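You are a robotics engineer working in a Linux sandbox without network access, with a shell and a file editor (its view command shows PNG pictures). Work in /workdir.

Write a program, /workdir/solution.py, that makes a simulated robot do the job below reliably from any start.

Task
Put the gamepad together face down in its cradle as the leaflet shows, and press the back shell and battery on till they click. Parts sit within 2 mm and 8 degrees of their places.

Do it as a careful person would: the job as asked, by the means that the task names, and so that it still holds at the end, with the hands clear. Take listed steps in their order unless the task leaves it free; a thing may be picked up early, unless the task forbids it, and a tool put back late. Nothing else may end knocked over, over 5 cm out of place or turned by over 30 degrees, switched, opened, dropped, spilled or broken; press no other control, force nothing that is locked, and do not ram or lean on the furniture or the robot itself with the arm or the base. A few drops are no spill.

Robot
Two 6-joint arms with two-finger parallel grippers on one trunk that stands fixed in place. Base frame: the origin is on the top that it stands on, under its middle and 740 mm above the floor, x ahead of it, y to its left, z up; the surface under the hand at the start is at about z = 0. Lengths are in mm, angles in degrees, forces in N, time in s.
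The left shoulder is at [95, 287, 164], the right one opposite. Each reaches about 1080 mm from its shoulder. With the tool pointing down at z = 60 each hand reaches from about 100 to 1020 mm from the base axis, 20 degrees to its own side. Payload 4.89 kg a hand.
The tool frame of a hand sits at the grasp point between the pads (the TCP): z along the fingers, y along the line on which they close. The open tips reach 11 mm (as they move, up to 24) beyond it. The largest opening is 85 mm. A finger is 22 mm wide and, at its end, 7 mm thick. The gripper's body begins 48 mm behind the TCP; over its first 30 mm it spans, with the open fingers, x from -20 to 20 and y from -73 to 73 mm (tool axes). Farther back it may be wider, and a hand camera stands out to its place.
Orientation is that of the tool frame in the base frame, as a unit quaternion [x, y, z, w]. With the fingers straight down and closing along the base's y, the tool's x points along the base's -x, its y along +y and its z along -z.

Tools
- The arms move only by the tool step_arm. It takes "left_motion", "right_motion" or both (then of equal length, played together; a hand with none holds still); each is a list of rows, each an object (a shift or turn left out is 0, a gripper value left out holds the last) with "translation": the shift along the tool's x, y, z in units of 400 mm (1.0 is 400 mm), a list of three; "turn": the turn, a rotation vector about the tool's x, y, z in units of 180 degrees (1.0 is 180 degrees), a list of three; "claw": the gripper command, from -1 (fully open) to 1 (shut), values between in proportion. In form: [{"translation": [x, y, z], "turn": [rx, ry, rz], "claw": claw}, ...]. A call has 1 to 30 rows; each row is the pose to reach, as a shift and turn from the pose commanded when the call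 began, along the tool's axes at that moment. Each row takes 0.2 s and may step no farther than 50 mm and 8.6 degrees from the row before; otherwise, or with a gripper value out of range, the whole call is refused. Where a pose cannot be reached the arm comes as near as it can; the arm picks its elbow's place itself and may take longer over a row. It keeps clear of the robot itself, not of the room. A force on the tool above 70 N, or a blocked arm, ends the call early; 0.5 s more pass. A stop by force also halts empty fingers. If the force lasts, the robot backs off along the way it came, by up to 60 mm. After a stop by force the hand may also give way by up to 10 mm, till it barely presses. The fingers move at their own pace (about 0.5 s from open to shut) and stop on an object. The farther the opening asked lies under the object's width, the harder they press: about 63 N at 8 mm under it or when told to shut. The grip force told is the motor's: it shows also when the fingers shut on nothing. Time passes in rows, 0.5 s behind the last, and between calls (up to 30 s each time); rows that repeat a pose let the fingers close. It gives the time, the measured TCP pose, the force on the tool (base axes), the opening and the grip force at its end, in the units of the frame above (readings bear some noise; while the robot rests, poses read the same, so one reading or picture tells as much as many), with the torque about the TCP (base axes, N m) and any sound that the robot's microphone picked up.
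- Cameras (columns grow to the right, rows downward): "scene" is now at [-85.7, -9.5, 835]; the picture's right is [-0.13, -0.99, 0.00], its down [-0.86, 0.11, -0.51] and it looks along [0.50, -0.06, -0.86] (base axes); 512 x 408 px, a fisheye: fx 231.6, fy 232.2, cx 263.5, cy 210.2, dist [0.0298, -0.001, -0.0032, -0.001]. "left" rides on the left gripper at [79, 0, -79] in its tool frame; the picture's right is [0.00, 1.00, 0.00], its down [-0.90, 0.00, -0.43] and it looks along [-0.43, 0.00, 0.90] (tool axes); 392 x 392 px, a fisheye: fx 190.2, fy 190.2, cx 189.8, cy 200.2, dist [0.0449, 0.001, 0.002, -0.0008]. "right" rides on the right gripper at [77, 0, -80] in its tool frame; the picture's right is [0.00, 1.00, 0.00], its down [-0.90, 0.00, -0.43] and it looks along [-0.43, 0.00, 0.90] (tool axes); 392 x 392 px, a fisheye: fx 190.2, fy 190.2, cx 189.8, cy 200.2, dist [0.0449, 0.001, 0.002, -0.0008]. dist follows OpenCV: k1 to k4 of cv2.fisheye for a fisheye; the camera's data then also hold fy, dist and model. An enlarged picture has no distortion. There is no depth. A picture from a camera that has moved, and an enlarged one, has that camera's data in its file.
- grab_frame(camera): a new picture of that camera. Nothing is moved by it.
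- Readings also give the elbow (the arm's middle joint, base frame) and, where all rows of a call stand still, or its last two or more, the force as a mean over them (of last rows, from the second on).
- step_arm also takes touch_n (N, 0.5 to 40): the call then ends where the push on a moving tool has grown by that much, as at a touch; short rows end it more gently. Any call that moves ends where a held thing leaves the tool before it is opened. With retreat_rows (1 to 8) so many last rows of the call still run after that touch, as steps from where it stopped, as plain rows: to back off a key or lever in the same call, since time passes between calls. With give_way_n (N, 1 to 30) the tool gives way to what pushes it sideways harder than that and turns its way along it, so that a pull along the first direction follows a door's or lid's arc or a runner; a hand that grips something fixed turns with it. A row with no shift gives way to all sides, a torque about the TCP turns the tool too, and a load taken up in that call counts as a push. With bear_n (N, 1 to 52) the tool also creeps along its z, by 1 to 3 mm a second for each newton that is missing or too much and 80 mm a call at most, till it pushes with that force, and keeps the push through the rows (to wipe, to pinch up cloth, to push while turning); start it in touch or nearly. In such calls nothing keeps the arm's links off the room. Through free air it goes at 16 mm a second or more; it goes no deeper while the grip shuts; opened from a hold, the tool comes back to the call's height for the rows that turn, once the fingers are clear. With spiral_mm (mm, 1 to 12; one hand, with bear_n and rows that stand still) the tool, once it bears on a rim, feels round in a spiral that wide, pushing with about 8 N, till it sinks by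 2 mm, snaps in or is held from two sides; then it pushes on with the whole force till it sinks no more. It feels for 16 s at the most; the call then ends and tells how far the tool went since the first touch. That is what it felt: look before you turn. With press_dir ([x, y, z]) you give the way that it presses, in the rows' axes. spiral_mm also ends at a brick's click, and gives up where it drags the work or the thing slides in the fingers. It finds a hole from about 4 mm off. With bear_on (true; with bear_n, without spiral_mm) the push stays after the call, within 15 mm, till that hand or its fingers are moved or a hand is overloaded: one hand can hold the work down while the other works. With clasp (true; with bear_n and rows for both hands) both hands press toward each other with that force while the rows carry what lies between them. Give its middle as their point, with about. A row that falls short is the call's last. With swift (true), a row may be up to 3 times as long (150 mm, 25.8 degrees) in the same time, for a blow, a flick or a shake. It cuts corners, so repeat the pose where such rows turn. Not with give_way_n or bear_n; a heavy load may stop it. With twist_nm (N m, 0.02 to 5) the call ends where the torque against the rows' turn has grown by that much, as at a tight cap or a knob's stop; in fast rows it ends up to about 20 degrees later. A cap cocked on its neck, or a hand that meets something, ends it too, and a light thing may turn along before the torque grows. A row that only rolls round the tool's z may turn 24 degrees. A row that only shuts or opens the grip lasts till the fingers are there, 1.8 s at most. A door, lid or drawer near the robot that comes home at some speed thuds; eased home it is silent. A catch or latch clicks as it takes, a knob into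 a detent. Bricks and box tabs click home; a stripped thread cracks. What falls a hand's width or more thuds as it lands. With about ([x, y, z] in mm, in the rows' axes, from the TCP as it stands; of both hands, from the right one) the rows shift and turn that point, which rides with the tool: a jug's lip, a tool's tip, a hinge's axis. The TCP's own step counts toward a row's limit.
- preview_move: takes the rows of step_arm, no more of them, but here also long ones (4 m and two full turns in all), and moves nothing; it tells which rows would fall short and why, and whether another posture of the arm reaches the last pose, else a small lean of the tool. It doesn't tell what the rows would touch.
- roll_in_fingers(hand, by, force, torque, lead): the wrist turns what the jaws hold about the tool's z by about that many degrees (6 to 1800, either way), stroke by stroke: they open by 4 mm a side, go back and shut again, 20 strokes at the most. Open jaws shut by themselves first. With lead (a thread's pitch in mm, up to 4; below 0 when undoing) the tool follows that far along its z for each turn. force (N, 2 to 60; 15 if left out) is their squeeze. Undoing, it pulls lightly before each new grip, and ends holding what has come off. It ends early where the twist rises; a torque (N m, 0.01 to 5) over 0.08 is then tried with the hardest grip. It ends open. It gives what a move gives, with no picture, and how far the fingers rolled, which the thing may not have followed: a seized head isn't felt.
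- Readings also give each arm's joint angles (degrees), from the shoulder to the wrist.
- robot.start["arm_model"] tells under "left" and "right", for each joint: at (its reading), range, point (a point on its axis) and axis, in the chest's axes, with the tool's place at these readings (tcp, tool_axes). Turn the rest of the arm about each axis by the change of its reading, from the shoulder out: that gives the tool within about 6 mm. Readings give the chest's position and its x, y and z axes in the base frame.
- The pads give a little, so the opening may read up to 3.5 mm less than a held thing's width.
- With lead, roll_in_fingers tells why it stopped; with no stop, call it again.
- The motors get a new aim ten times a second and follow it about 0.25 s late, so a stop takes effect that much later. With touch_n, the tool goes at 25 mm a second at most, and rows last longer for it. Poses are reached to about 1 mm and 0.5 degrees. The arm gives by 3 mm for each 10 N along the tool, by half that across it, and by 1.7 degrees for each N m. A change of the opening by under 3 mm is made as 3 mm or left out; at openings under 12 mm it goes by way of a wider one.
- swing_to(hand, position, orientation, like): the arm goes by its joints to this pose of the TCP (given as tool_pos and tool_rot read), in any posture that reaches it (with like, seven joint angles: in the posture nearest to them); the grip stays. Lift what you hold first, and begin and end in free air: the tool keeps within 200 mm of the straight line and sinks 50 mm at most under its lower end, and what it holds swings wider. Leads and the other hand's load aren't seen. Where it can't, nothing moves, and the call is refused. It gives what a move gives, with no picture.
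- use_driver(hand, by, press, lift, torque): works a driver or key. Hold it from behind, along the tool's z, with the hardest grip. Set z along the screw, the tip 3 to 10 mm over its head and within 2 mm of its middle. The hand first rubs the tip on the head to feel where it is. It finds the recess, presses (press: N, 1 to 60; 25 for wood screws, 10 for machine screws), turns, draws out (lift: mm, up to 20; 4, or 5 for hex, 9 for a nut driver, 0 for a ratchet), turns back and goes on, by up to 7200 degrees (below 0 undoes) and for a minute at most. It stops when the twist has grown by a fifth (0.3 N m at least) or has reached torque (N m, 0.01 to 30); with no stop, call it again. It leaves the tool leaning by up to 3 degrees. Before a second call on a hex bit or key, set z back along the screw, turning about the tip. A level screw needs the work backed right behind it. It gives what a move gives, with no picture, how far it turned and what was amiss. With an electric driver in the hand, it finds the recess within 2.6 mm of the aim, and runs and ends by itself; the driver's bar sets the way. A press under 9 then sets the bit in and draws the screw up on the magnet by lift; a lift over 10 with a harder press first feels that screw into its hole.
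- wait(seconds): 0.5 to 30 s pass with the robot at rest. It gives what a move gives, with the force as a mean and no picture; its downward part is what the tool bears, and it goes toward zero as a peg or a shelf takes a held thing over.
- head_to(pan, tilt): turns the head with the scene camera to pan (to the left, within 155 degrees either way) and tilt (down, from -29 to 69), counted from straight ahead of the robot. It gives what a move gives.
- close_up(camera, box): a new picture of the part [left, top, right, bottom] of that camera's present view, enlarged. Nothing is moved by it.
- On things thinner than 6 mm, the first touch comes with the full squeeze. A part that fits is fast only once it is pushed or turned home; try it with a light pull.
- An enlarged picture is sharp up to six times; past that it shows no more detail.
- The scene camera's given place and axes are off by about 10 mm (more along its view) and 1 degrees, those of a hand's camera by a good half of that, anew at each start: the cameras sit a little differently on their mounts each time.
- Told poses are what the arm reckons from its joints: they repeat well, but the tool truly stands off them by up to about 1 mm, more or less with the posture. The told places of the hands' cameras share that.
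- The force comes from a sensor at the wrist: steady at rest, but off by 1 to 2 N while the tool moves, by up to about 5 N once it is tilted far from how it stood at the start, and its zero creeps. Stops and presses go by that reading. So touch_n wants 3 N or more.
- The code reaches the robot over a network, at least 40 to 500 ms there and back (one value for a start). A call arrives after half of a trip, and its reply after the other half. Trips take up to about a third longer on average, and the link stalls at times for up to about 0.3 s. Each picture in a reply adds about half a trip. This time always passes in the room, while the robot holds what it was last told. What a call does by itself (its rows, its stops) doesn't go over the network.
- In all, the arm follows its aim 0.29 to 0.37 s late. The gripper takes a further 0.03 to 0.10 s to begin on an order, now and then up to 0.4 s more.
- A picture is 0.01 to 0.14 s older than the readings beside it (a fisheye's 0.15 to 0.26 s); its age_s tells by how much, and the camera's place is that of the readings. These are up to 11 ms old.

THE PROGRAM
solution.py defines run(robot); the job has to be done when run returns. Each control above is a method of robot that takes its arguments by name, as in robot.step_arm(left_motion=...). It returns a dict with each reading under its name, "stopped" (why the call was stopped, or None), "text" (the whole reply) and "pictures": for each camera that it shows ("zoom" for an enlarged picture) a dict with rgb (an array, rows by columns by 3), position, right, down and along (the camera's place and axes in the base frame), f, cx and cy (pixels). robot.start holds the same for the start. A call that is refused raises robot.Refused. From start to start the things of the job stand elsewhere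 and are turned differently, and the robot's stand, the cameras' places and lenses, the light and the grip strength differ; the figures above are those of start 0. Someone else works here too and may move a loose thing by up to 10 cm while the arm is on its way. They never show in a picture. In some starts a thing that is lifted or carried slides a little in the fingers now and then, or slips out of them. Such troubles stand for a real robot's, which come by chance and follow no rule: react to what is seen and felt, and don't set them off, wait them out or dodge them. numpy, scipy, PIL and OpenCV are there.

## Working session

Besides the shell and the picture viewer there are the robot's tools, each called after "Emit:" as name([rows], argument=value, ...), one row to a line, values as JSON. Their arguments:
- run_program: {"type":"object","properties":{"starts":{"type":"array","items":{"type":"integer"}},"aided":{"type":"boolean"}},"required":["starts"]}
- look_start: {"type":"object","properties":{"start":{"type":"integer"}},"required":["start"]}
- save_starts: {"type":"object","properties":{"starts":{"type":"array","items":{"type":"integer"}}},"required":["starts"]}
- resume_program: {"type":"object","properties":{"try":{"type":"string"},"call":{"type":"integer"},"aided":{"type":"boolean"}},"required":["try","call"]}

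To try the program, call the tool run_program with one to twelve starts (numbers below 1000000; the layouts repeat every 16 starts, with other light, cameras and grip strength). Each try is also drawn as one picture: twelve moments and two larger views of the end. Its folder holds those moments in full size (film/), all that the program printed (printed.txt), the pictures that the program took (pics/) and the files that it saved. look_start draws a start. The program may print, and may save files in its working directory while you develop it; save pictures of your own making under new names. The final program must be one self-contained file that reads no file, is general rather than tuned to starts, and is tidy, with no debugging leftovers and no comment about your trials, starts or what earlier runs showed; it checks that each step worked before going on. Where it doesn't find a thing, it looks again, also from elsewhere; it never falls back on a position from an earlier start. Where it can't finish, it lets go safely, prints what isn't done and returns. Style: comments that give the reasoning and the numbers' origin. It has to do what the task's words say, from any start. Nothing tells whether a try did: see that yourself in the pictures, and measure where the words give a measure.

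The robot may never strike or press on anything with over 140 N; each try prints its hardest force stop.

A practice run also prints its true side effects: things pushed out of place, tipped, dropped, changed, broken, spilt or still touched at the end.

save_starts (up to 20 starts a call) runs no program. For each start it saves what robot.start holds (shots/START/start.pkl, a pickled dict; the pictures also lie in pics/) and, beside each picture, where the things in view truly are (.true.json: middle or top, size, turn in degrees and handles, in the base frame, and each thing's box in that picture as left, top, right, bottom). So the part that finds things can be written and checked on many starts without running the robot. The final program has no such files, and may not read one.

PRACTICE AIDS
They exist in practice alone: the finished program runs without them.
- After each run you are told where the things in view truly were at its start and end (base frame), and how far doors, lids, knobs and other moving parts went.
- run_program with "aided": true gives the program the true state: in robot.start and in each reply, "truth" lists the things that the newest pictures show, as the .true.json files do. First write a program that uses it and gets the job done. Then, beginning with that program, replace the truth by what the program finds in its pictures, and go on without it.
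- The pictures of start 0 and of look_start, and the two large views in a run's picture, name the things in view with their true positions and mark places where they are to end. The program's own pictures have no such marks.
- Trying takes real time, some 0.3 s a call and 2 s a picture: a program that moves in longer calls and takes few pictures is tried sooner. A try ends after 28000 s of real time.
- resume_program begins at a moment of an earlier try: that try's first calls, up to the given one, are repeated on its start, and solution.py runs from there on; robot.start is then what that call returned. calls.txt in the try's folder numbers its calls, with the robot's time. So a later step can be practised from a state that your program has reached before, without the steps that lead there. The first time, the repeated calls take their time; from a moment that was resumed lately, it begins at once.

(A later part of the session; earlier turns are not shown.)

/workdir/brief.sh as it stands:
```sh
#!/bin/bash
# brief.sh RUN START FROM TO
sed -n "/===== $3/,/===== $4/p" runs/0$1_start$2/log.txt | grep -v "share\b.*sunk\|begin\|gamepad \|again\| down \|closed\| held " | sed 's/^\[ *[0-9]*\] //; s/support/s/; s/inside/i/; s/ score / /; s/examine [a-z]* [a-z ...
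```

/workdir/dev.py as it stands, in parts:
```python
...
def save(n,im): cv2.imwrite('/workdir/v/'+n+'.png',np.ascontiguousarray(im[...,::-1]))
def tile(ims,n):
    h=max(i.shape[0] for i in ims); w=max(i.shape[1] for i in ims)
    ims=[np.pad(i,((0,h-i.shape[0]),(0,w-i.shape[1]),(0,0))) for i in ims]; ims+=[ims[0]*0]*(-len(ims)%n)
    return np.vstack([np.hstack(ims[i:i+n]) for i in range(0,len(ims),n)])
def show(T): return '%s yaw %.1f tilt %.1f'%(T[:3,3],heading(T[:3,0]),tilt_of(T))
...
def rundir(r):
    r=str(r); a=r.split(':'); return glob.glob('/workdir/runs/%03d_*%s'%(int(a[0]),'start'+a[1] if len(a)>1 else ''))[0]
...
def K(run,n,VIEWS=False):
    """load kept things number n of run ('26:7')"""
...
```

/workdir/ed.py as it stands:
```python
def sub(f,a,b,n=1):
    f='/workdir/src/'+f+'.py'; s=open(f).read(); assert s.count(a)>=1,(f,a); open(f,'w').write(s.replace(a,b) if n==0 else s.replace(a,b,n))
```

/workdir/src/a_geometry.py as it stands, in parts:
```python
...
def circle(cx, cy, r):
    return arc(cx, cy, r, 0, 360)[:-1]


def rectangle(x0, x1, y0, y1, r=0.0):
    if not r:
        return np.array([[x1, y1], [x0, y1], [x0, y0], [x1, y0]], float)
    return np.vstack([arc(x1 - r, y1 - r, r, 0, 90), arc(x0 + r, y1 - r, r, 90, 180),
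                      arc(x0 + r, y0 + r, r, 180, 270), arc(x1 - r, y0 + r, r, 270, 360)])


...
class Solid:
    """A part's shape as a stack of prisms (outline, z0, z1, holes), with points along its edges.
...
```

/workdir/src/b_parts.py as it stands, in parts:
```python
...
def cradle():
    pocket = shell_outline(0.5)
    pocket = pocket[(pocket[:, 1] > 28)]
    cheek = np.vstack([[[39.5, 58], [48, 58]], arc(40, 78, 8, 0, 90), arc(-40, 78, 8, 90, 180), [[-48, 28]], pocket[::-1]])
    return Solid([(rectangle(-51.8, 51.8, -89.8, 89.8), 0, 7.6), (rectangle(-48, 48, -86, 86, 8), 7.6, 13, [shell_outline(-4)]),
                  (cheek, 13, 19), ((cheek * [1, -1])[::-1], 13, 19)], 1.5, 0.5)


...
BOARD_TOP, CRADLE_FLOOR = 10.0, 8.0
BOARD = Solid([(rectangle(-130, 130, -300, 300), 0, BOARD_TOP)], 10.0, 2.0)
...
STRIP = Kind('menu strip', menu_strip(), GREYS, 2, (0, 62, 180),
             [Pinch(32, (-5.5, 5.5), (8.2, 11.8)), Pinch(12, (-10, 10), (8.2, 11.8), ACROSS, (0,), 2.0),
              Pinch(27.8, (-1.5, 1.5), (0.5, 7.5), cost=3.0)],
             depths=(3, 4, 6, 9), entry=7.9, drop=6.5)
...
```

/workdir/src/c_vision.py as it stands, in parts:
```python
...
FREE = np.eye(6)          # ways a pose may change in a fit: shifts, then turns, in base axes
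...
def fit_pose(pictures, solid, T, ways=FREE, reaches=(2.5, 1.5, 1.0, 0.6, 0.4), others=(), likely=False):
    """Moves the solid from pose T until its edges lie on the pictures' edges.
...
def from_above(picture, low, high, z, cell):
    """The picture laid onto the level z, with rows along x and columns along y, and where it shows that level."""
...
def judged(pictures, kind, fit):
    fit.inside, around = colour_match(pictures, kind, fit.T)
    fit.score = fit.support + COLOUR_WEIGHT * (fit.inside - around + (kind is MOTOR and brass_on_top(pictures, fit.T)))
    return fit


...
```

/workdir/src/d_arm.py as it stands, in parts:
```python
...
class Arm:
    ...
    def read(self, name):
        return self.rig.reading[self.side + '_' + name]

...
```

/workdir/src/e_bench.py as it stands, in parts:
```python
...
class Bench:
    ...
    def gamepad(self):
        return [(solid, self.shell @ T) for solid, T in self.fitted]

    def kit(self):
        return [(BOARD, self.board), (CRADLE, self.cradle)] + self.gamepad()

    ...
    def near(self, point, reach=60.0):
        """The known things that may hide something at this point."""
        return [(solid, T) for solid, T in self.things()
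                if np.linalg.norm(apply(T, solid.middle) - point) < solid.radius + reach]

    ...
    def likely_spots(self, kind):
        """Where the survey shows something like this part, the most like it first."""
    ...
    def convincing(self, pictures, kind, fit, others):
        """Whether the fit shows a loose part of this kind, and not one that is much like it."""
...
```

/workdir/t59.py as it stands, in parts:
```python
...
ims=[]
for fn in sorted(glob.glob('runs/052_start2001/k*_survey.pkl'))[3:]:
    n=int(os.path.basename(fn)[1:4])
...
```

View /workdir/v/a.png

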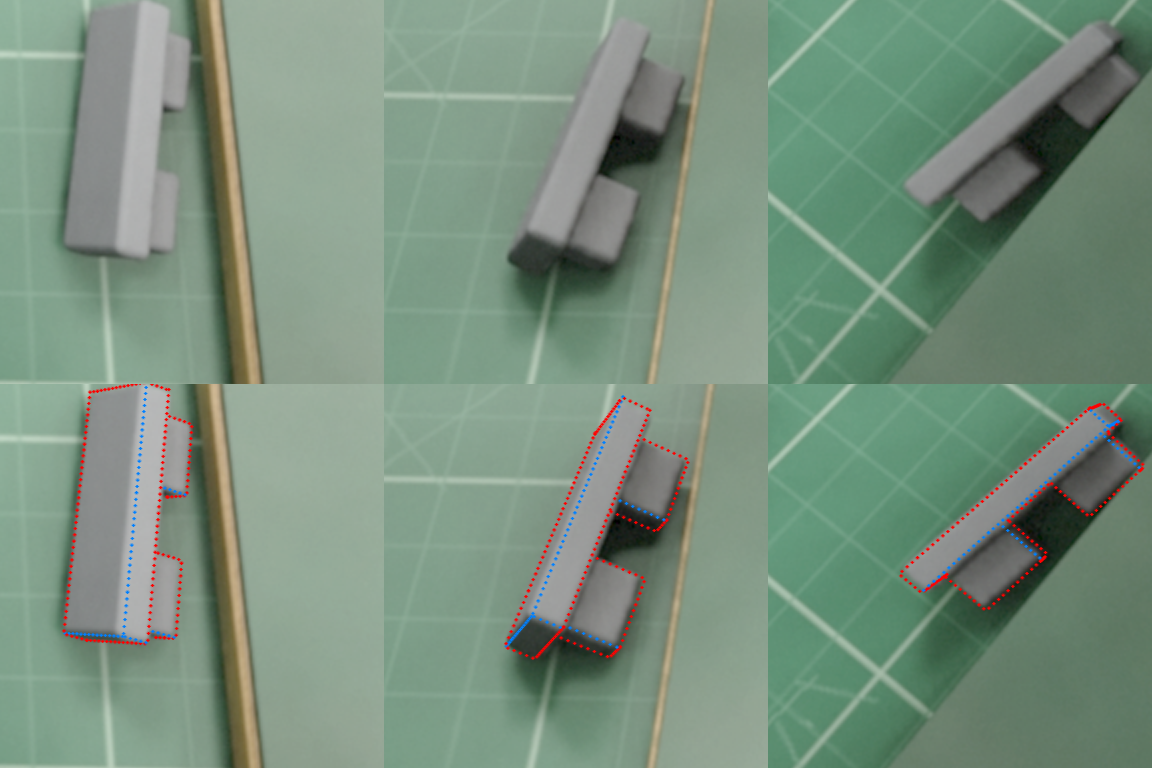

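```bash
cd /workdir && ls runs/052_start600010/ | grep survey | tr '\n' ' '; ls runs/052_start900014/pics | tail -3; cat > t62.py <<'EOF'
exec(open('dev.py').read())
ims=[]
for run in ('52:2001','52:600010'):
    fn=sorted(glob.glob(rundir(run)+'/k*_survey.pkl'))[-1]
    b,=K(run,int(os.path.basename(fn)[1:4]),True)
    out=np.zeros((560,1240,3),np.uint8)
    lo=b.board[:2,3]-[140,310]
    for v in b.views[:3]:
        im,sh=from_above(v.source,lo,lo+[279.9,619.9],b.cradle[2,3]+3,.5)
        ys=lo[1]+np.arange(1240)*.5; m=sh&(np.abs(ys-(v.low[1]+150))<118)[None]
        out[m]=im[m]
    for y in range(-300,301,50): cv2.putText(out,str(y),(int((y+310)*2)-10,12),0,.4,(255,0,0)); out[14:22,int((y+310)*2)]=(255,0,0)
    for x in range(-100,101,50): cv2.putText(out,str(x),(0,int((x+140)*2)),0,.4,(255,0,0)); out[int((x+140)*2),30:40]=(255,0,0)
    ims.append(out)
save('a',tile(ims,1))
EOF
python3 t62.py
```

```text
k001_survey.pkl k008_survey.pkl k010_survey.pkl k021_survey.pkl k028_survey.pkl k035_survey.pkl k046_survey.pkl k053_survey.pkl k060_survey.pkl k061_survey.pkl k063_survey.pkl k074_survey.pkl k096_survey.pkl k133_survey.pkl 994_zoom.png
997_zoom.json
997_zoom.png
```

View /workdir/v/a.png

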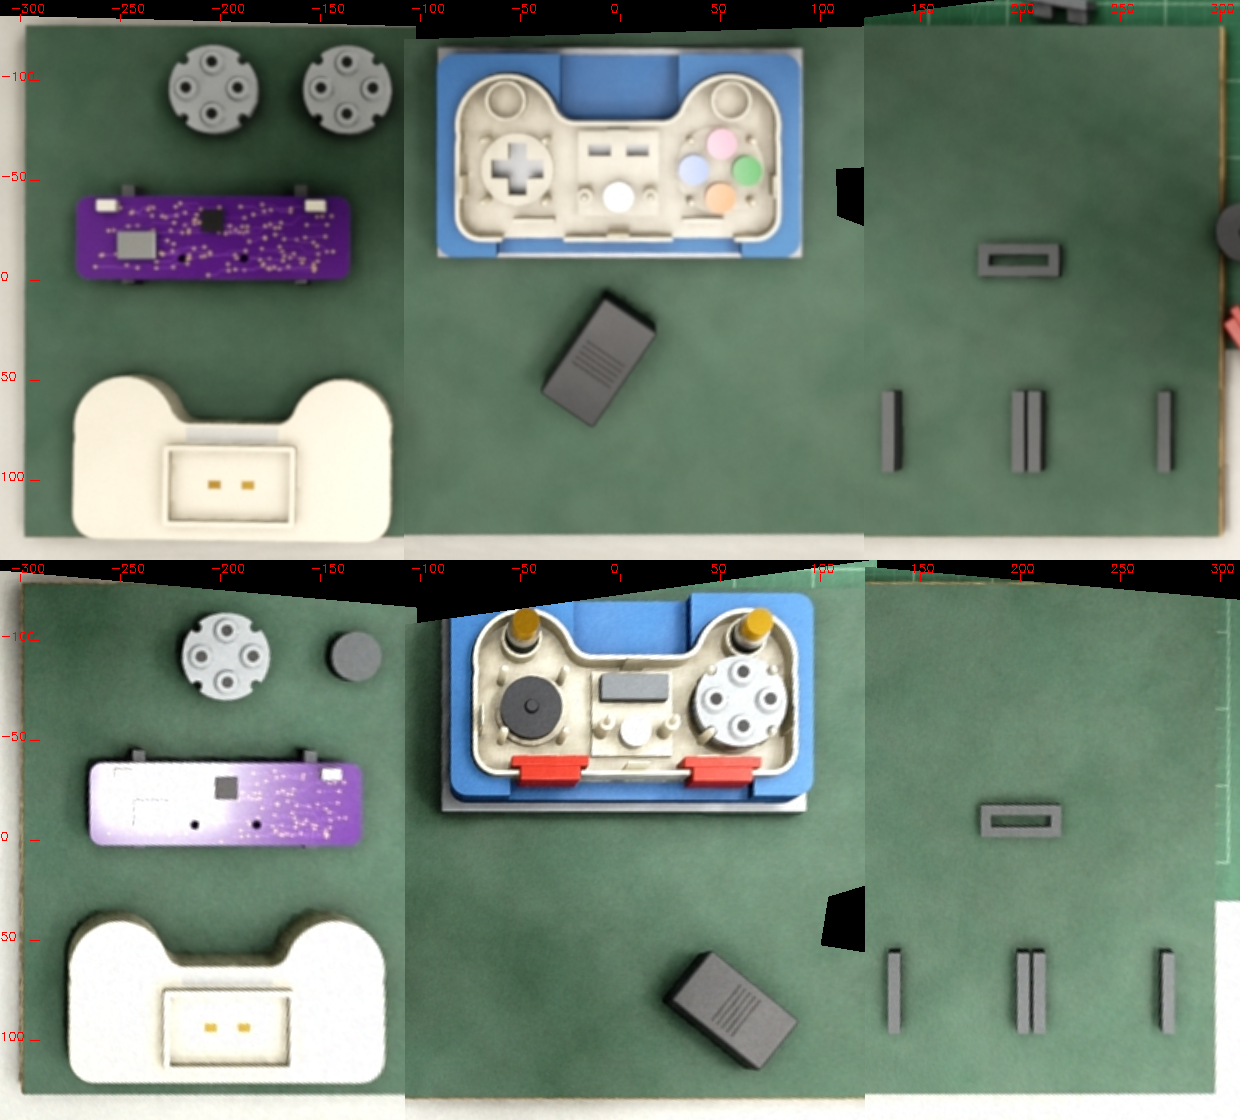

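```bash
cd /workdir && cat > e.py <<'EOF'
from ed import sub
sub('b_parts', """CRADLE = cradle()
""", """# The grey bars, posts and frame that are fixed on the kit board for parts to lie on.
STANDS = Solid([(rectangle(55, 95, y - half, y + half), BOARD_TOP, 16) for y, half in ((137, 3), (205, 7), (273, 3))]
               + [(rectangle(-44, 4, y - 3, y + 3), BOARD_TOP, 20) for y in (-242, -158)]
               + [(circle(-92, y, 12), BOARD_TOP, 19) for y in (-200, -135)]
               + [(rectangle(-18, -2, 180, 220), BOARD_TOP, 15)], 5.0, 1.0)
CRADLE = cradle()
""")
sub('e_bench', "return [(BOARD, self.board), (CRADLE, self.cradle)] + self.gamepad()", "return [(BOARD, self.board), (STANDS, self.board), (CRADLE, self.cradle)] + self.gamepad()")
sub('e_bench', """        known = self.posts + self.vacated + ([(CRADLE, self.cradle)] + self.gamepad() if self.surveys < 2 else self.gamepad()[1:])
""", """        known = self.posts + self.vacated + (self.kit()[1:] if self.surveys < 2 else [(STANDS, self.board)] + self.gamepad()[1:])
""")
EOF
python3 e.py; sed -n '/^class Solid/,/^def /p' src/a_geometry.py; sed -n '/def silhouette/,/def /p' src/c_vision.py
```

```text
class Solid:
    """A part's shape as a stack of prisms (outline, z0, z1, holes), with points along its edges.

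    Each edge point has a tangent and the normals of the two faces that meet there. From these
    and a voxel copy of the shape follows which of the points a camera sees.
    """

    def __init__(self, prisms, spacing=1.0, voxel=0.25, fillet=0.0):
        self.prisms = [(np.asarray(p[0], float), p[1], p[2], p[3] if len(p) > 3 else []) for p in prisms]
        self.corners = np.vstack([np.c_[outline, np.full(len(outline), z)]
                                  for outline, z0, z1, _ in self.prisms for z in (z0, z1)])
        self.low, self.high = self.corners.min(0), self.corners.max(0)
        self.middle = (self.low + self.high) / 2
        self.radius = np.linalg.norm(self.corners - self.middle, axis=1).max()
        self.voxel, self.fillet = voxel, fillet
        self._fill_voxels()
        edges = []
        for outline, z0, z1, holes in self.prisms:
            for contour in [outline] + [np.asarray(h, float)[::-1] for h in holes]:
                edges += self._edges_of(contour, z0, z1, spacing)
        self.group = np.concatenate([np.full(len(e[0]), k) for k, e in enumerate(edges)])
        self.points, self.tangents, self.face_a, self.face_b, self.smooth = map(np.concatenate, zip(*edges))
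        self.outside = self.points + 1.6 * voxel * unit(self.face_a + self.face_b)
        # Where two prisms meet flush or in a hollow corner, there is no edge to be seen.
        aside = 1.3 * voxel * (self.face_a - self.face_b) * ~self.smooth[:, None]
        exposed = ~(self.contains(self.outside) | self.contains(self.points + aside)
                    & aside.any(1) | self.contains(self.points - aside) & aside.any(1))
        for name in ('group', 'points', 'tangents', 'face_a', 'face_b', 'smooth', 'outside'):
            setattr(self, name, getattr(self, name)[exposed])

    def _fill_voxels(self):
        self.origin = self.low - 2 * self.voxel
        size = np.ceil((self.high - self.origin) / self.voxel).astype(int) + 3
        self.filled = np.zeros(size, bool)
        heights = self.origin[2] + self.voxel * np.arange(size[2])
        for outline, z0, z1, holes in self.prisms:
            layer = np.zeros(size[:2], np.uint8)
            for value, contour in [(1, outline)] + [(0, h) for h in holes]:
                cells = (np.asarray(contour) - self.origin[:2]) / self.voxel
                cv2.fillPoly(layer, [np.round(cells[:, ::-1] * 16).astype(np.int32)], value, shift=4)
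            self.filled[:, :, (heights >= z0) & (heights <= z1)] |= layer[:, :, None] > 0

    @staticmethod
    def _edges_of(contour, z0, z1, spacing):
        sides = np.roll(contour, -1, 0) - contour
        lengths = np.linalg.norm(sides, axis=1)
        contour, sides, lengths = (a[lengths > 1e-6] for a in (contour, sides, lengths))
        tangents = np.c_[unit(sides), np.zeros(len(sides))]
        normals = np.cross(tangents, Z)
        ends = np.cumsum(lengths)
        count = max(8, int(ends[-1] / spacing))
        along = (np.arange(count) + 0.5) * ends[-1] / count
        k = np.searchsorted(ends, along)
        xy = contour[k] + sides[k] * (1 - (ends[k] - along) / lengths[k])[:, None]
        edges = [(np.c_[xy, np.full(count, z)], tangents[k], normals[k], np.tile(up * Z, (count, 1)),
                  np.zeros(count, bool)) for z, up in ((z1, 1), (z0, -1))]
        # Upright edges: corners, and on round walls the lines that can become the outline.
        rungs = max(1, int((z1 - z0) / spacing))
        heights = z0 + (np.arange(rungs) + 0.5) * (z1 - z0) / rungs
        before = np.roll(normals, 1, 0)
        k = np.repeat(np.arange(len(contour)), rungs)
        smooth = (normals * before).sum(1) > np.cos(np.radians(35))
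        edges.append((np.c_[contour[k], np.tile(heights, len(contour))], np.tile(Z, (len(k), 1)),
                      normals[k], before[k], smooth[k]))
        return edges

    def contains(self, points):
        cells = np.round((points - self.origin) / self.voxel).astype(np.int32)
        np.clip(cells, 0, np.array(self.filled.shape) - 1, out=cells)
        return self.filled[cells[..., 0], cells[..., 1], cells[..., 2]]

    def hides(self, points, eye):
        """Whether this solid lies between each point and the eye (both in its own frame)."""
        rays = unit(eye - points)
        with np.errstate(divide='ignore', invalid='ignore'):
            a, b = (self.low - points) / rays, (self.high - points) / rays
        near = np.maximum(np.nanmax(np.minimum(a, b), axis=1), 0)
        far = np.nanmin(np.maximum(a, b), axis=1)
        through = np.nonzero(far > near)[0]
        hidden = np.zeros(len(points), bool)
        if len(through):
            steps = near[through, None] + np.linspace(0, 1, 32) * (far - near)[through, None]
            hidden[through] = self.contains(points[through, None] + steps[..., None] * rays[through, None]).any(1)
        return hidden

    def seen_from(self, eye):
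        """Indices of the edge points seen from the eye, and which of them lie on an outline."""
        rays = eye - self.points
        front_a, front_b = (rays * self.face_a).sum(1) > 0, (rays * self.face_b).sum(1) > 0
        outline = front_a != front_b
        k = np.nonzero(outline | (front_a & ~self.smooth))[0]
        k = k[~self.hides(self.outside[k], eye)]
        return k, outline[k]

    def rounded(self, k, outline, eye):
        """Where these edge points appear from the eye, given that the edges are rounded."""
        if not self.fillet:
            return self.points[k]
        corner = self.face_a[k] + self.face_b[k]
        grazed = unit(np.cross(self.tangents[k], eye - self.points[k]))
        grazed *= np.sign((grazed * corner).sum(1, keepdims=True))
        shift = np.where(outline[:, None], grazed, unit(corner)) - corner
        return self.points[k] + self.fillet * shift * ~self.smooth[k, None]
    def silhouette(self, solid, T):
        mask = np.zeros(self.rgb.shape[:2], np.uint8)
        for outline, z0, z1, _ in solid.prisms:
            for z in np.linspace(z0, z1, int(z1 - z0) + 2):
                pixels = self.project(apply(T, np.c_[outline, np.full(len(outline), z)]))
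                cv2.fillPoly(mask, [np.round(np.clip(pixels, -2000, 2000) * 8).astype(np.int32)], 1, shift=3)
        return mask

    def edge_maps(self, shrink):
```

```bash
cd /workdir && cat > e.py <<'EOF'
from ed import sub
sub('e_bench', """                    doubted = any(np.linalg.norm((middle - other)[:2]) < 12 for other in self.passed_over.get(kind, ()))
""", """                    # What shows beyond the board's far edge is mostly the leaflet's print.
                    doubted = x > 145 or any(np.linalg.norm((middle - other)[:2]) < 12 for other in self.passed_over.get(kind, ()))
""")
EOF
python3 e.py; cat > t60.py <<'EOF'
exec(open('dev.py').read())
for n in (39,66,75):
    b,=K('52:2001',n,True)
    b.passed_over={}
    t=time.time(); print(n,[m.round().tolist() for m in b.likely_spots(STRIP)[:8]],time.time()-t)
for n in (61,81,82,83):
    try:
        b,pics,kind,spot,T=K('52:2001',n)[:5]
    except Exception as e: continue
    fit=judged(pics,kind,fit_pose(pics,kind.solid,T,FREE,(.6,.4)))
    print(n,show(fit.T),b.convincing(pics,kind,fit,b.near(spot)))
EOF
python3 t60.py; cat log.txt | tail -3; ./brief.sh 52 900014 white orange | head -50; ./brief.sh 52 1007 blue pink
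```

```text
39 [[185.0, -210.0, 6.0], [235.0, 224.0, 6.0], [-49.0, -104.0, 6.0], [220.0, -196.0, 16.0], [180.0, 103.0, 6.0], [438.0, -393.0, 15.0], [185.0, -386.0, 16.0], [343.0, -122.0, 16.0]] 17.54814052581787
66 [[222.0, -194.0, 16.0], [224.0, -232.0, 16.0], [287.0, 239.0, 6.0], [360.0, -133.0, 16.0], [203.0, -101.0, 15.0], [207.0, -183.0, 16.0], [464.0, -224.0, 6.0], [184.0, 106.0, 6.0]] 15.088251829147339
75 [[179.0, 103.0, 6.0], [234.0, 224.0, 6.0], [-49.0, -105.0, 6.0], [220.0, -197.0, 16.0], [438.0, -393.0, 15.0], [360.0, -133.0, 16.0], [455.0, -210.0, 6.0], [210.0, -186.0, 16.0]] 14.495230197906494
61 [ 218.99 -189.05    0.72] yaw 91.1 tilt 1.6 False
81 [390.78  99.42   8.22] yaw -90.1 tilt 30.4 False
[  50]   share 0.38 sunk 1.00
[  50]   share 0.54 sunk 0.72
===== white button t 510.3
ex [82. 31.  6.] -> [82.28, 31.38, 0.14] y10.2 t0.0 s 0.55 i 0.82 0.87
ex [ 199. -189.   35.] -> [198.81, -195.66, 35.96] y-96.6 t102.9 s 0.10 i 0.36 0.17
ex [ 236. -179.   26.] -> [223.8, -160.51, 19.95] y17.4 t26.7 s 0.33 i 0.80 0.43
ex [252. 227.   7.] -> [253.47, 225.31, 0.66] y13.3 t0.0 s 0.06 i 0.33 0.09
ex [333. 227.   7.] -> [327.07, 219.88, 4.61] y83.1 t85.6 s 0.12 i 0.37 0.20
ex [82. 31.  6.] -> [82.25, 31.6, 0.29] y1.7 t0.0 s 0.50 i 0.76 0.80
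ex [ 143. -162.    7.] -> [139.04, -158.81, 0.22] y11.9 t16.9 s 0.16 i 0.41 0.27
ex [ 227. -261.   17.] -> [227.95, -262.01, 10.5] y10.1 t18.8 s 0.17 i 0.59 0.23
ex [ 183. -198.    7.] -> [181.91, -191.35, -4.11] y-50.9 t68.3 s 0.13 i 0.88 0.29
ex [210. 225.   7.] -> [203.72, 234.07, 3.84] y-83.7 t80.4 s 0.15 i 0.59 0.23
ex [ 455. -118.    7.] -> [456.77, -104.55, 2.13] y-75.4 t67.2 s 0.08 i 0.98 0.18
ex [83. 31.  6.] -> [82.68, 32.1, 0.95] y-1.1 t0.0 s 0.52 i 0.67 0.79
ex [235. 224.   7.] -> [237.33, 233.68, 5.86] y-82.6 t86.5 s 0.14 i 0.37 0.18
ex [-50. 204.   7.] -> [-59.65, 201.68, 0.58] y-3.0 t62.1 s 0.13 i 0.98 0.28
ex [360. 213.   3.] -> [355.87, 211.85, 5.58] y-109.7 t108.8 s 0.08 i 0.92 0.22
ex [-57. 168.   6.] -> [-59.61, 182.68, 0.49] y28.5 t62.9 s 0.13 i 0.96 0.27
ex [-56.  55.   7.] -> [-59.03, 55.94, 4.67] y-68.8 t79.1 s 0.13 i 0.99 0.28
ex [-16. 225.   7.] -> [-18.17, 234.24, -3.0] y156.9 t100.8 s 0.17 i 0.97 0.29
ex [ -49. -159.    7.] -> [-58.61, -157.35, 5.19] y-0.3 t84.4 s 0.13 i 0.98 0.31
ex [83. 32.  6.] -> [82.39, 31.88, 0.43] y0.1 t0.0 s 0.64 i 0.70 0.92
chose False cost 5.8 w 14 lean 8/8 yaw -165/90 r 0 [ 0.6  0.  25.8]
lower to 4.5: [0.04 0.08 4.6 ] [-0.1  0.4  0.4] None
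CHECK white button [-0.01  0.09 -0.32] [0.2 0.3 0.1] s 0.60 share 0.90 raised 0.59
===== orange button t 1089.7
===== blue button t 554.4
ex [359. 317.   6.] -> [358.19, 318.05, -0.4] y8.7 t0.0 s 0.52 i 0.85 0.86
ex [293. -95.  17.] -> [295.0, -88.9, 17.01] y11.0 t0.0 s 0.20 i 0.88 0.41
ex [213. -90.  24.] -> [211.83, -90.37, 30.63] y179.0 t167.0 s 0.19 i 0.96 0.40
ex [206. -95.  17.] -> [218.73, -86.76, 20.88] y179.8 t83.0 s 0.28 i 0.96 0.43
ex [293.  69.  16.] -> [299.26, 67.82, 17.66] y-1.5 t24.2 s 0.22 i 0.88 0.44
ex [250. -88.  17.] -> [251.44, -85.96, 20.21] y-53.3 t65.1 s 0.28 i 0.61 0.40
ex [304. -66.  17.] -> [291.53, -75.33, 22.21] y-26.6 t63.7 s 0.20 i 0.60 0.33
ex [304.  21.  17.] -> [300.6, 19.38, 7.59] y11.0 t18.4 s 0.23 i 0.61 0.35
ex [213. -84.  17.] -> [212.83, -89.78, 18.56] y12.1 t12.5 s 0.19 i 0.94 0.37
ex [298. -15.  17.] -> [301.54, -4.74, 7.77] y10.8 t22.7 s 0.23 i 0.44 0.31
ex [218.  68.  16.] -> [213.91, 68.69, 15.19] y11.4 t0.0 s 0.19 i 0.97 0.37
ex [358. 316.   6.] -> [357.74, 317.96, -0.7] y11.8 t0.0 s 0.48 i 0.91 0.85
chose False cost 6.2 w 14 lean 0/0 yaw 105/15 r 0 [-7.5  0.  27.3]
ex [249.  35.  33.] -> [247.56, 28.78, 34.42] y-98.6 t106.6 s 0.48 i 0.89 0.84
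ex [240.  30.  17.] -> [247.15, 28.59, 34.08] y-141.4 t107.1 s 0.46 i 0.84 0.80
ex [296.  68.  22.] -> [298.96, 68.17, 17.04] y-0.3 t23.8 s 0.25 i 0.89 0.46
ex [251. -88.  34.] -> [254.65, -97.8, 24.49] y-50.6 t99.4 s 0.19 i 0.59 0.31
ex [235. -93.  23.] -> [246.18, -86.26, 21.41] y-80.1 t56.7 s 0.23 i 0.67 0.36
ex [206. -50.  17.] -> [211.71, -53.54, 27.58] y158.8 t87.7 s 0.14 i 0.94 0.29
ex [252.  38.  17.] -> [246.8, 28.5, 34.8] y-115.9 t106.4 s 0.50 i 0.93 0.87
chose False cost 14.4 w 11 lean 34/60 yaw -101/90 r 0 [-6.   0.  26.1]
lower to 0.0: [0.19 0.11 1.38] [-0.3 -0.2  0.5] TOUCH
ex [381.  49.  16.] -> [381.79, 55.83, 15.27] y-93.3 t80.6 s 0.54 i 0.95 0.92
chose False cost 8.4 w 14 lean 61/20 yaw -84/0 r 0 [-3.6  0.  26.9]
lower to 0.0: [0.16 0.07 3.52] [0.4 0.7 0.4] TOUCH
ex [380.  49.  17.] -> [379.63, 49.38, 9.82] y-0.1 t0.0 s 0.50 i 0.95 0.88
chose False cost 4.9 w 14 lean 0/0 yaw 90/-180 r 0 [ 2.5  0.  27.3]
lower to 4.8: [0.14 0.02 6.09] [-0.1  0.4  0. ] TOUCH
lower to 4.8: [-0.46 -0.31  5.96] [-0.5 -0.5  0.6] TOUCH
CHECK blue button [-0.26 -0.2  -0.52] [ 0.2 -0.8  0.2] s 0.68 share 0.94 raised 0.69
===== pink button t 1203.2Traceback (most recent call last):
  File "/workdir/t60.py", line 10, in <module>
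    fit=judged(pics,kind,fit_pose(pics,kind.solid,T,FREE,(.6,.4)))
                                       ^^^^^^^^^^
AttributeError: 'Sighting' object has no attribute 'solid'
```

```bash
cd /workdir && sed -i 's/s\/^\\\[ \*\[0-9\]\*\\\] \/\/;/s\/^\\[ *[0-9]*\\] \/\/;/' brief.sh; ./brief.sh 52 300004 "back" battery; grep -B12 -A14 "STRAYS.*motor" runs/052_start7003/log.txt | grep "motor\|STRAYS" | cut -c1-140; ./brief.sh 52 20003 menu cross
```

```text
===== back shell t 1190.2
ex [ 393. -109.   19.] -> [395.23, -110.65, 9.62] y-0.1 t0.0 s 0.53 i 0.89 0.89
chose False cost 1.5 w 56 lean 0/0 yaw 90/90 r 0 [ 0.  11.  15.4]
ex [351. -21.  18.] -> [351.15, -32.32, 8.05] y-90.9 t0.0 s 0.06 i 0.37 0.16
ex [387. -92.  19.] -> [387.0, -91.61, 9.43] y0.1 t0.0 s 0.53 i 0.88 0.88
chose False cost 1.5 w 56 lean 0/0 yaw -90/-90 r 0 [ -0.  -11.   15.4]
lower to -1.0: [ 0.02 -0.06  5.47] [ 0.2 -0.2  1. ] TOUCH
lower to -1.0: [-0.46 -0.03  4.81] [0.1 0.7 0.6] TOUCH
lower to -1.0: [0.23 0.11 5.11] [-0.3 -0.3  1.8] TOUCH
lower to -1.0: [-0.1  -0.34  5.76] [0.1 0.3 2.2] TOUCH
lower to -1.0: [-0.15 -0.55  5.74] [-0.1 -0.2  1.4] TOUCH
lower to -1.0: [ 0.15 -0.41  5.94] [-0.1 -0.3  1.3] TOUCH
lower to -1.0: [-0.21 -1.06  5.93] [-0.5  0.   1.1] TOUCH
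lower to -1.0: [-0.35  0.11  5.64] [0.6 0.1 0.8] TOUCH
lower to -1.0: [-0.28 -0.29  5.48] [ 0.8 -0.6  1.8] TOUCH
lower to -1.0: [-0.47 -0.24  5.6 ] [0.  0.1 1.9] TOUCH
lower to -1.0: [ 0.04 -0.19  6.07] [0.1 0.7 0.9] TOUCH
lower to -1.0: [ 0.08 -0.36  5.64] [-0.1  0.   1.3] TOUCH
lower to -1.0: [-0.08 -0.86  5.5 ] [ 0.1  0.9 -0.2] TOUCH
lower to -1.0: [ 0.14 -0.62  5.07] [ 0.  -0.8  1.6] TOUCH
lower to -1.0: [ 0.6  -0.02  5.26] [ 0.2 -0.1  0.3] TOUCH
lower to -1.0: [ 0.15 -0.07  4.64] [-0.1 -0.3  2.2] TOUCH
lower to -1.0: [-0.31 -0.14  4.56] [0.4 0.4 0.5] TOUCH
lower to -1.0: [-0.19  0.11  4.66] [-0.3  0.3  0.9] TOUCH
lower to -1.0: [-0.59  0.13  4.48] [-0.4  0.   0.2] TOUCH
TROUBLE the back shell does not go in
lower to 0.0: [-0.04 -0.03  7.79] [ 0.4 -0.4  1.3] TOUCH
ex [381. 134.  24.] -> [380.04, 135.18, 9.18] y29.8 t0.0 s 0.53 i 0.92 0.87
chose False cost 1.4 w 56 lean 0/0 yaw -60/-90 r 0 [ -0.  -11.   15.4]
lower to -1.0: [0.12 0.21 2.15] [0.4 0.1 0.9] TOUCH
CHECK back shell [0.07 0.01 1.71] [ 0.5 -0.7  0.2] s 0.56 share 0.71 raised 0.56
press 13.0 [0.12 0.22 0.82] [-2.1 -2.4 12.8] None
press 26.0 [0.12 0.12 0.52] [-4.4 -6.  25.1] None
press 39.0 [0.22 0.22 0.22] [ -6.7 -10.1  40.7] None
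press 52.0 [0.32 0.32 0.02] [ -8.7 -13.   50.7] None
ex [257.  90.  43.] -> [256.28, 90.0, 33.86] y-0.0 t0.0 s 0.57 i 0.96 0.95
press 13.0 [0.12 0.72 0.62] [-2.5 -2.9 13. ] None
press 26.0 [0.32 0.52 0.12] [-5.2 -4.  27.2] None
HEARD  snap
press 39.0 [-0.08  0.32 -0.88] [-6.6 -8.8 37.5] None
===== battery t 1590.7
[2418] CHECK motor [-0.16  0.36 -0.16] [1.5 0.6 0.8] support 0.47 share 0.63 raised 0.45
[2419] CHECK motor [ 1.38 -0.17  2.9 ] [ -5.6 -10.4  -0.4] support 0.48 share 0.61 raised 0.48
[2420] STRAYS ['motor']
[2426] CHECK motor [-0.56 -1.05  4.56] [-9.2 11.3 -0.5] support 0.43 share 0.51 raised 0.43
[2426] STRAYS ['motor']
[2426] ===== motor t 1286.7
[2442] examine motor [ 229. -112.   33.] -> [229.08, -111.99, 24.3] y1.7 t0.0 support 0.39 inside 0.93 score 0.76
===== menu strip t 800.6
ex [399. 294.  16.] -> [390.44, 299.58, 8.48] y-90.1 t30.6 s 0.31 i 0.97 0.55
chose False cost 9.9 w 32 lean 21/10 yaw 90/0 r 0 [-0.7  0.  26.6]
hold 28.8 0.1
ex [391. 291.  15.] -> [390.4, 299.61, 8.32] y-90.0 t31.5 s 0.34 i 0.97 0.59
chose False cost 10.2 w 32 lean 21/10 yaw -90/-180 r 0 [ 0.7  0.  26.6]
hold 28.8 0.1
ex [391. 297.  15.] -> [389.42, 300.68, 13.12] y-89.7 t48.7 s 0.26 i 0.92 0.49
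ex [390. 227.  16.] -> [396.9, 218.51, 10.29] y90.5 t55.5 s 0.18 i 0.63 0.39
ex [229. 407.   5.] -> [223.48, 403.95, 1.6] y27.8 t59.6 s 0.36 i 0.93 0.68
chose True cost 11.0 w 4 lean 20/20 yaw -60/150 r 0 [-6.  -0.5 28.2]
lower to 0.0: [-0.28 -0.01  3.14] [-0.2 -0.1  0.7] TOUCH
ex [365.  45.  15.] -> [369.28, 51.65, 15.71] y-115.1 t86.3 s 0.33 i 0.92 0.70
chose False cost 7.7 w 32 lean 26/60 yaw 60/90 r 0 [-3.5  0.  27.6]
lower to 0.0: [ 0.41 -0.02  1.29] [-0.6 -0.7  0.4] TOUCH
ex [365.  45.  16.] -> [365.08, 45.9, 9.21] y90.5 t0.0 s 0.45 i 0.96 0.81
chose False cost 4.4 w 32 lean 0/0 yaw -90/0 r 0 [ 2.5  0.  25.7]
lower to 3.1: [ 0.   -0.27  2.91] [ 0.4 -0.5  0.3] None
CHECK menu strip [ 0.1  -0.07  0.72] [ 0.1 -1.   0.3] s 0.68 share 0.88 raised 0.67
===== cross key t 1201.2
```

```bash
cd /workdir && sed -n '/===== back/,/===== battery/p' runs/052_start300004/log.txt | grep -v "lower to\|begin\|press" | cut -c1-150; ls runs/052_start300004 | grep -v pics | tail -22 | tr '\n' ' '; for d in runs/052_*; do echo -n "$d "; sed -n '/===== back/,/===== battery/p' $d/log.txt | grep "lower to -1\|press\|HEARD" | awk '/lower/{printf "L%s ", $(NF>0)?gensub(/.*: \[ *[^ ]+ +[^ ]+ +([^ \]]+).*/,"\\1",1):""} /press/{printf "p%d ", gensub(/.*press ([0-9]+).*/,"\\1",1)} /HEARD/{printf "H "} END{print ""}'; done
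```

```text
[2218] ===== back shell t 1190.2
[2248] examine back shell [ 393. -109.   19.] -> [395.23, -110.65, 9.62] y-0.1 t0.0 support 0.53 inside 0.89 score 0.89
[2249]   share 0.80 sunk 0.00
[2256] chose False cost 1.5 w 56 lean 0/0 yaw 90/90 refused 0 [ 0.  11.  15.4]
[2262] again [-0.3   0.55  0.  ] turn 0.0 tilt 0.0 support 0.58 share 0.73 in 0.92
[2267] down [-0.01 -0.17 -0.44] 0.28 [-0.1  0.   0.2] None
[2274] closed 56.1 31.5 [-0.1 -0.1  0.4]
[2281] STOP stopped in row 5 (right hand): the held thing left the tool; the commanded pose is now the measured one [362.2, -21.3, 87.3] y-90.1 t179.6
[2281] TROUBLE stopped in row 5 (right hand): the held thing left the tool; the commanded pose is now the measured one
[2299] examine back shell [351. -21.  18.] -> [351.15, -32.32, 8.05] y-90.9 t0.0 support 0.06 inside 0.37 score 0.16
[2299]   share 0.13 sunk 0.00
[2396] examine back shell [387. -92.  19.] -> [387.0, -91.61, 9.43] y0.1 t0.0 support 0.53 inside 0.88 score 0.88
[2397]   share 0.83 sunk 0.00
[2404] chose False cost 1.5 w 56 lean 0/0 yaw -90/-90 refused 0 [ -0.  -11.   15.4]
[2415] again [ 0.   -0.53  0.  ] turn 0.1 tilt 0.0 support 0.57 share 0.76 in 0.94
[2419] down [-0.15  0.09  0.26] 0.30 [-0.6  0.2  0.2] None
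[2423] closed 56.1 34.4 [-0.6  0.5  1.5]
[2434] held [-0.47 -0.06  5.38] [-0.2 -5.7  0.5] support 0.55 share 0.72
[2434] gamepad [-0.   -0.51 -0.41] [ 1.18  0.33 13.02] -0.03 support 0.62 0.69
[2592] held [ 0.02 -0.02  0.04] [-0.1 -0.5 -0. ] support 0.60 share 0.78
[2593] gamepad [-0.07 -0.39 -0.92] [ 0.8   0.33 13.  ] -0.03 support 0.67 0.00
[2731] held [-0.01 -0.23  0.02] [-0.2 -0.3 -0.1] support 0.60 share 0.77
[2731] gamepad [-0.26 -0.39 -0.72] [ 0.8   0.33 13.  ] -0.03 support 0.67 0.00
[3029] held [-0.02  0.37 -0.04] [-0.3 -0.7 -0. ] support 0.60 share 0.80
[3031] gamepad [ 0.12 -0.38 -0.67] [ 0.8   0.33 13.  ] -0.03 support 0.67 0.00
[3031] TROUBLE the back shell does not go in
[3066] examine back shell [381. 134.  24.] -> [380.04, 135.18, 9.18] y29.8 t0.0 support 0.53 inside 0.92 score 0.87
[3066]   share 0.79 sunk 0.00
[3069] chose False cost 1.4 w 56 lean 0/0 yaw -60/-90 refused 0 [ -0.  -11.   15.4]
[3072] again [ 0.48 -0.25  0.  ] turn 0.0 tilt 0.0 support 0.56 share 0.74 in 0.92
[3076] down [ 0.27 -0.05  0.26] 0.20 [-0.1  0.7  0.6] None
[3081] closed 56.1 34.5 [0.  0.4 0.4]
[3090] held [-0.12  0.24  0.07] [ 0.5 -0.7 -0. ] support 0.49 share 0.62
[3091] gamepad [-0.06 -0.32 -0.55] [ 1.35  0.01 13.03] -0.03 support 0.63 0.62
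[3115] CHECK back shell [0.07 0.01 1.71] [ 0.5 -0.7  0.2] support 0.56 share 0.71 raised 0.56
[3208] examine back shell [257.  90.  43.] -> [256.28, 90.0, 33.86] y-0.0 t0.0 support 0.57 inside 0.96 score 0.95
[3208]   share 0.81 sunk 0.04
[3259] HEARD  snap
[3272] ===== battery t 1590.7
k101_examine.pkl k102_choose.pkl k103_again.pkl k104_both.pkl k105_both.pkl k106_both.pkl k107_both.pkl k108_examine.pkl k109_choose.pkl k110_again.pkl k111_both.pkl k112_seat.pkl k113_examine.pkl k114_examine.pkl k115_examine.pkl k116_choose.pkl k117_again.pkl k118_both.pkl k119_seat.pkl log.txt printed.txt solution.py runs/052_start1007 L1.93 p13 p26 H p39 
runs/052_start1008 L1.52 p13 p26 H p39 
runs/052_start20003 L1.76 p13 p26 H p39 
runs/052_start2001 L2.18 p13 p26 p39 p52 p13 H p26 
runs/052_start300004 L5.47 L4.81 L5.11 L5.76 L5.74 L5.94 L5.93 L5.64 L5.48 L5.6 L6.07 L5.64 L5.5 L5.07 L5.26 L4.64 L4.56 L4.66 L4.48 L2.15 p13 p26 p39 p52 p13 p26 H p39 
runs/052_start30006 L1.48 p13 p26 H p39 
runs/052_start4005 
runs/052_start50008 L1.61 p13 p26 H p39 
runs/052_start600010 L2.46 p13 H p26 
runs/052_start7003 L1.93 p13 p26 H p39 
runs/052_start80013 L1.76 p13 H p26 
runs/052_start900014 L2.16 p13 p26 H p39 
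```

```bash
cd /workdir && ls && wc -l src/* && cat build.sh && ./build.sh && python3 -c "import ast;ast.parse(open('solution.py').read())" && wc solution.py
```

```text
C6.pkl
C7.pkl
__pycache__
brief.sh
build.sh
cal0.py
cal2.npy
dev.py
e.py
e1.py
e2.py
ed.py
from.sh
from2.sh
lastpics.py
lib0.py
log.txt
m1.py
mk.sh
o1.txt
o2.txt
pics
rank.pkl
runs
shots
solution.py
src
start0
stats.py
t1.py
t10.py
t11.py
t12.py
t13.py
t14.py
t15.py
t16.py
t17.py
t18.py
t19.py
t2.py
t20.py
t21.py
t22.py
t23.py
t24.py
t25.py
t3.py
t30.py
t31.py
t32.py
t33.py
t34.py
t35.py
t36.py
t37.py
t38.py
t39.py
t4.py
t40.py
t41.py
t42.py
t43.py
t44.py
t45.py
t46.py
t47.py
t48.py
t49.py
t5.py
t50.py
t51.py
t52.py
t53.py
t54.py
t55.py
t56.py
t57.py
t58.py
t59.py
t6.py
t60.py
t61.py
t62.py
t7.py
t8.py
t9.py
t_chip.py
t_collect.py
t_flip.py
t_from.py
t_hand.py
t_look.py
t_pad.py
t_press.py
t_reach.py
t_run.py
t_x.py
v
vis0.py
   227 src/a_geometry.py
    27 src/aa_debug.py
   210 src/b_parts.py
   430 src/c_vision.py
   424 src/d_arm.py
   333 src/e_bench.py
   174 src/f_grasp.py
   525 src/g_work.py
    42 src/z_run.py
  2392 total
#!/bin/bash
# build.sh [test file]: src parts + test run() -> solution.py ; without argument uses src/z_run.py
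cd /workdir; export LC_ALL=C
if [ -n "$1" ]; then cat src/[a-y]*_*.py "$@" > solution.py; else cat src/[a-z]*_*.py > solution.py; fi
python3 -m py_compile solution.py
  2392  16321 128593 solution.py
```

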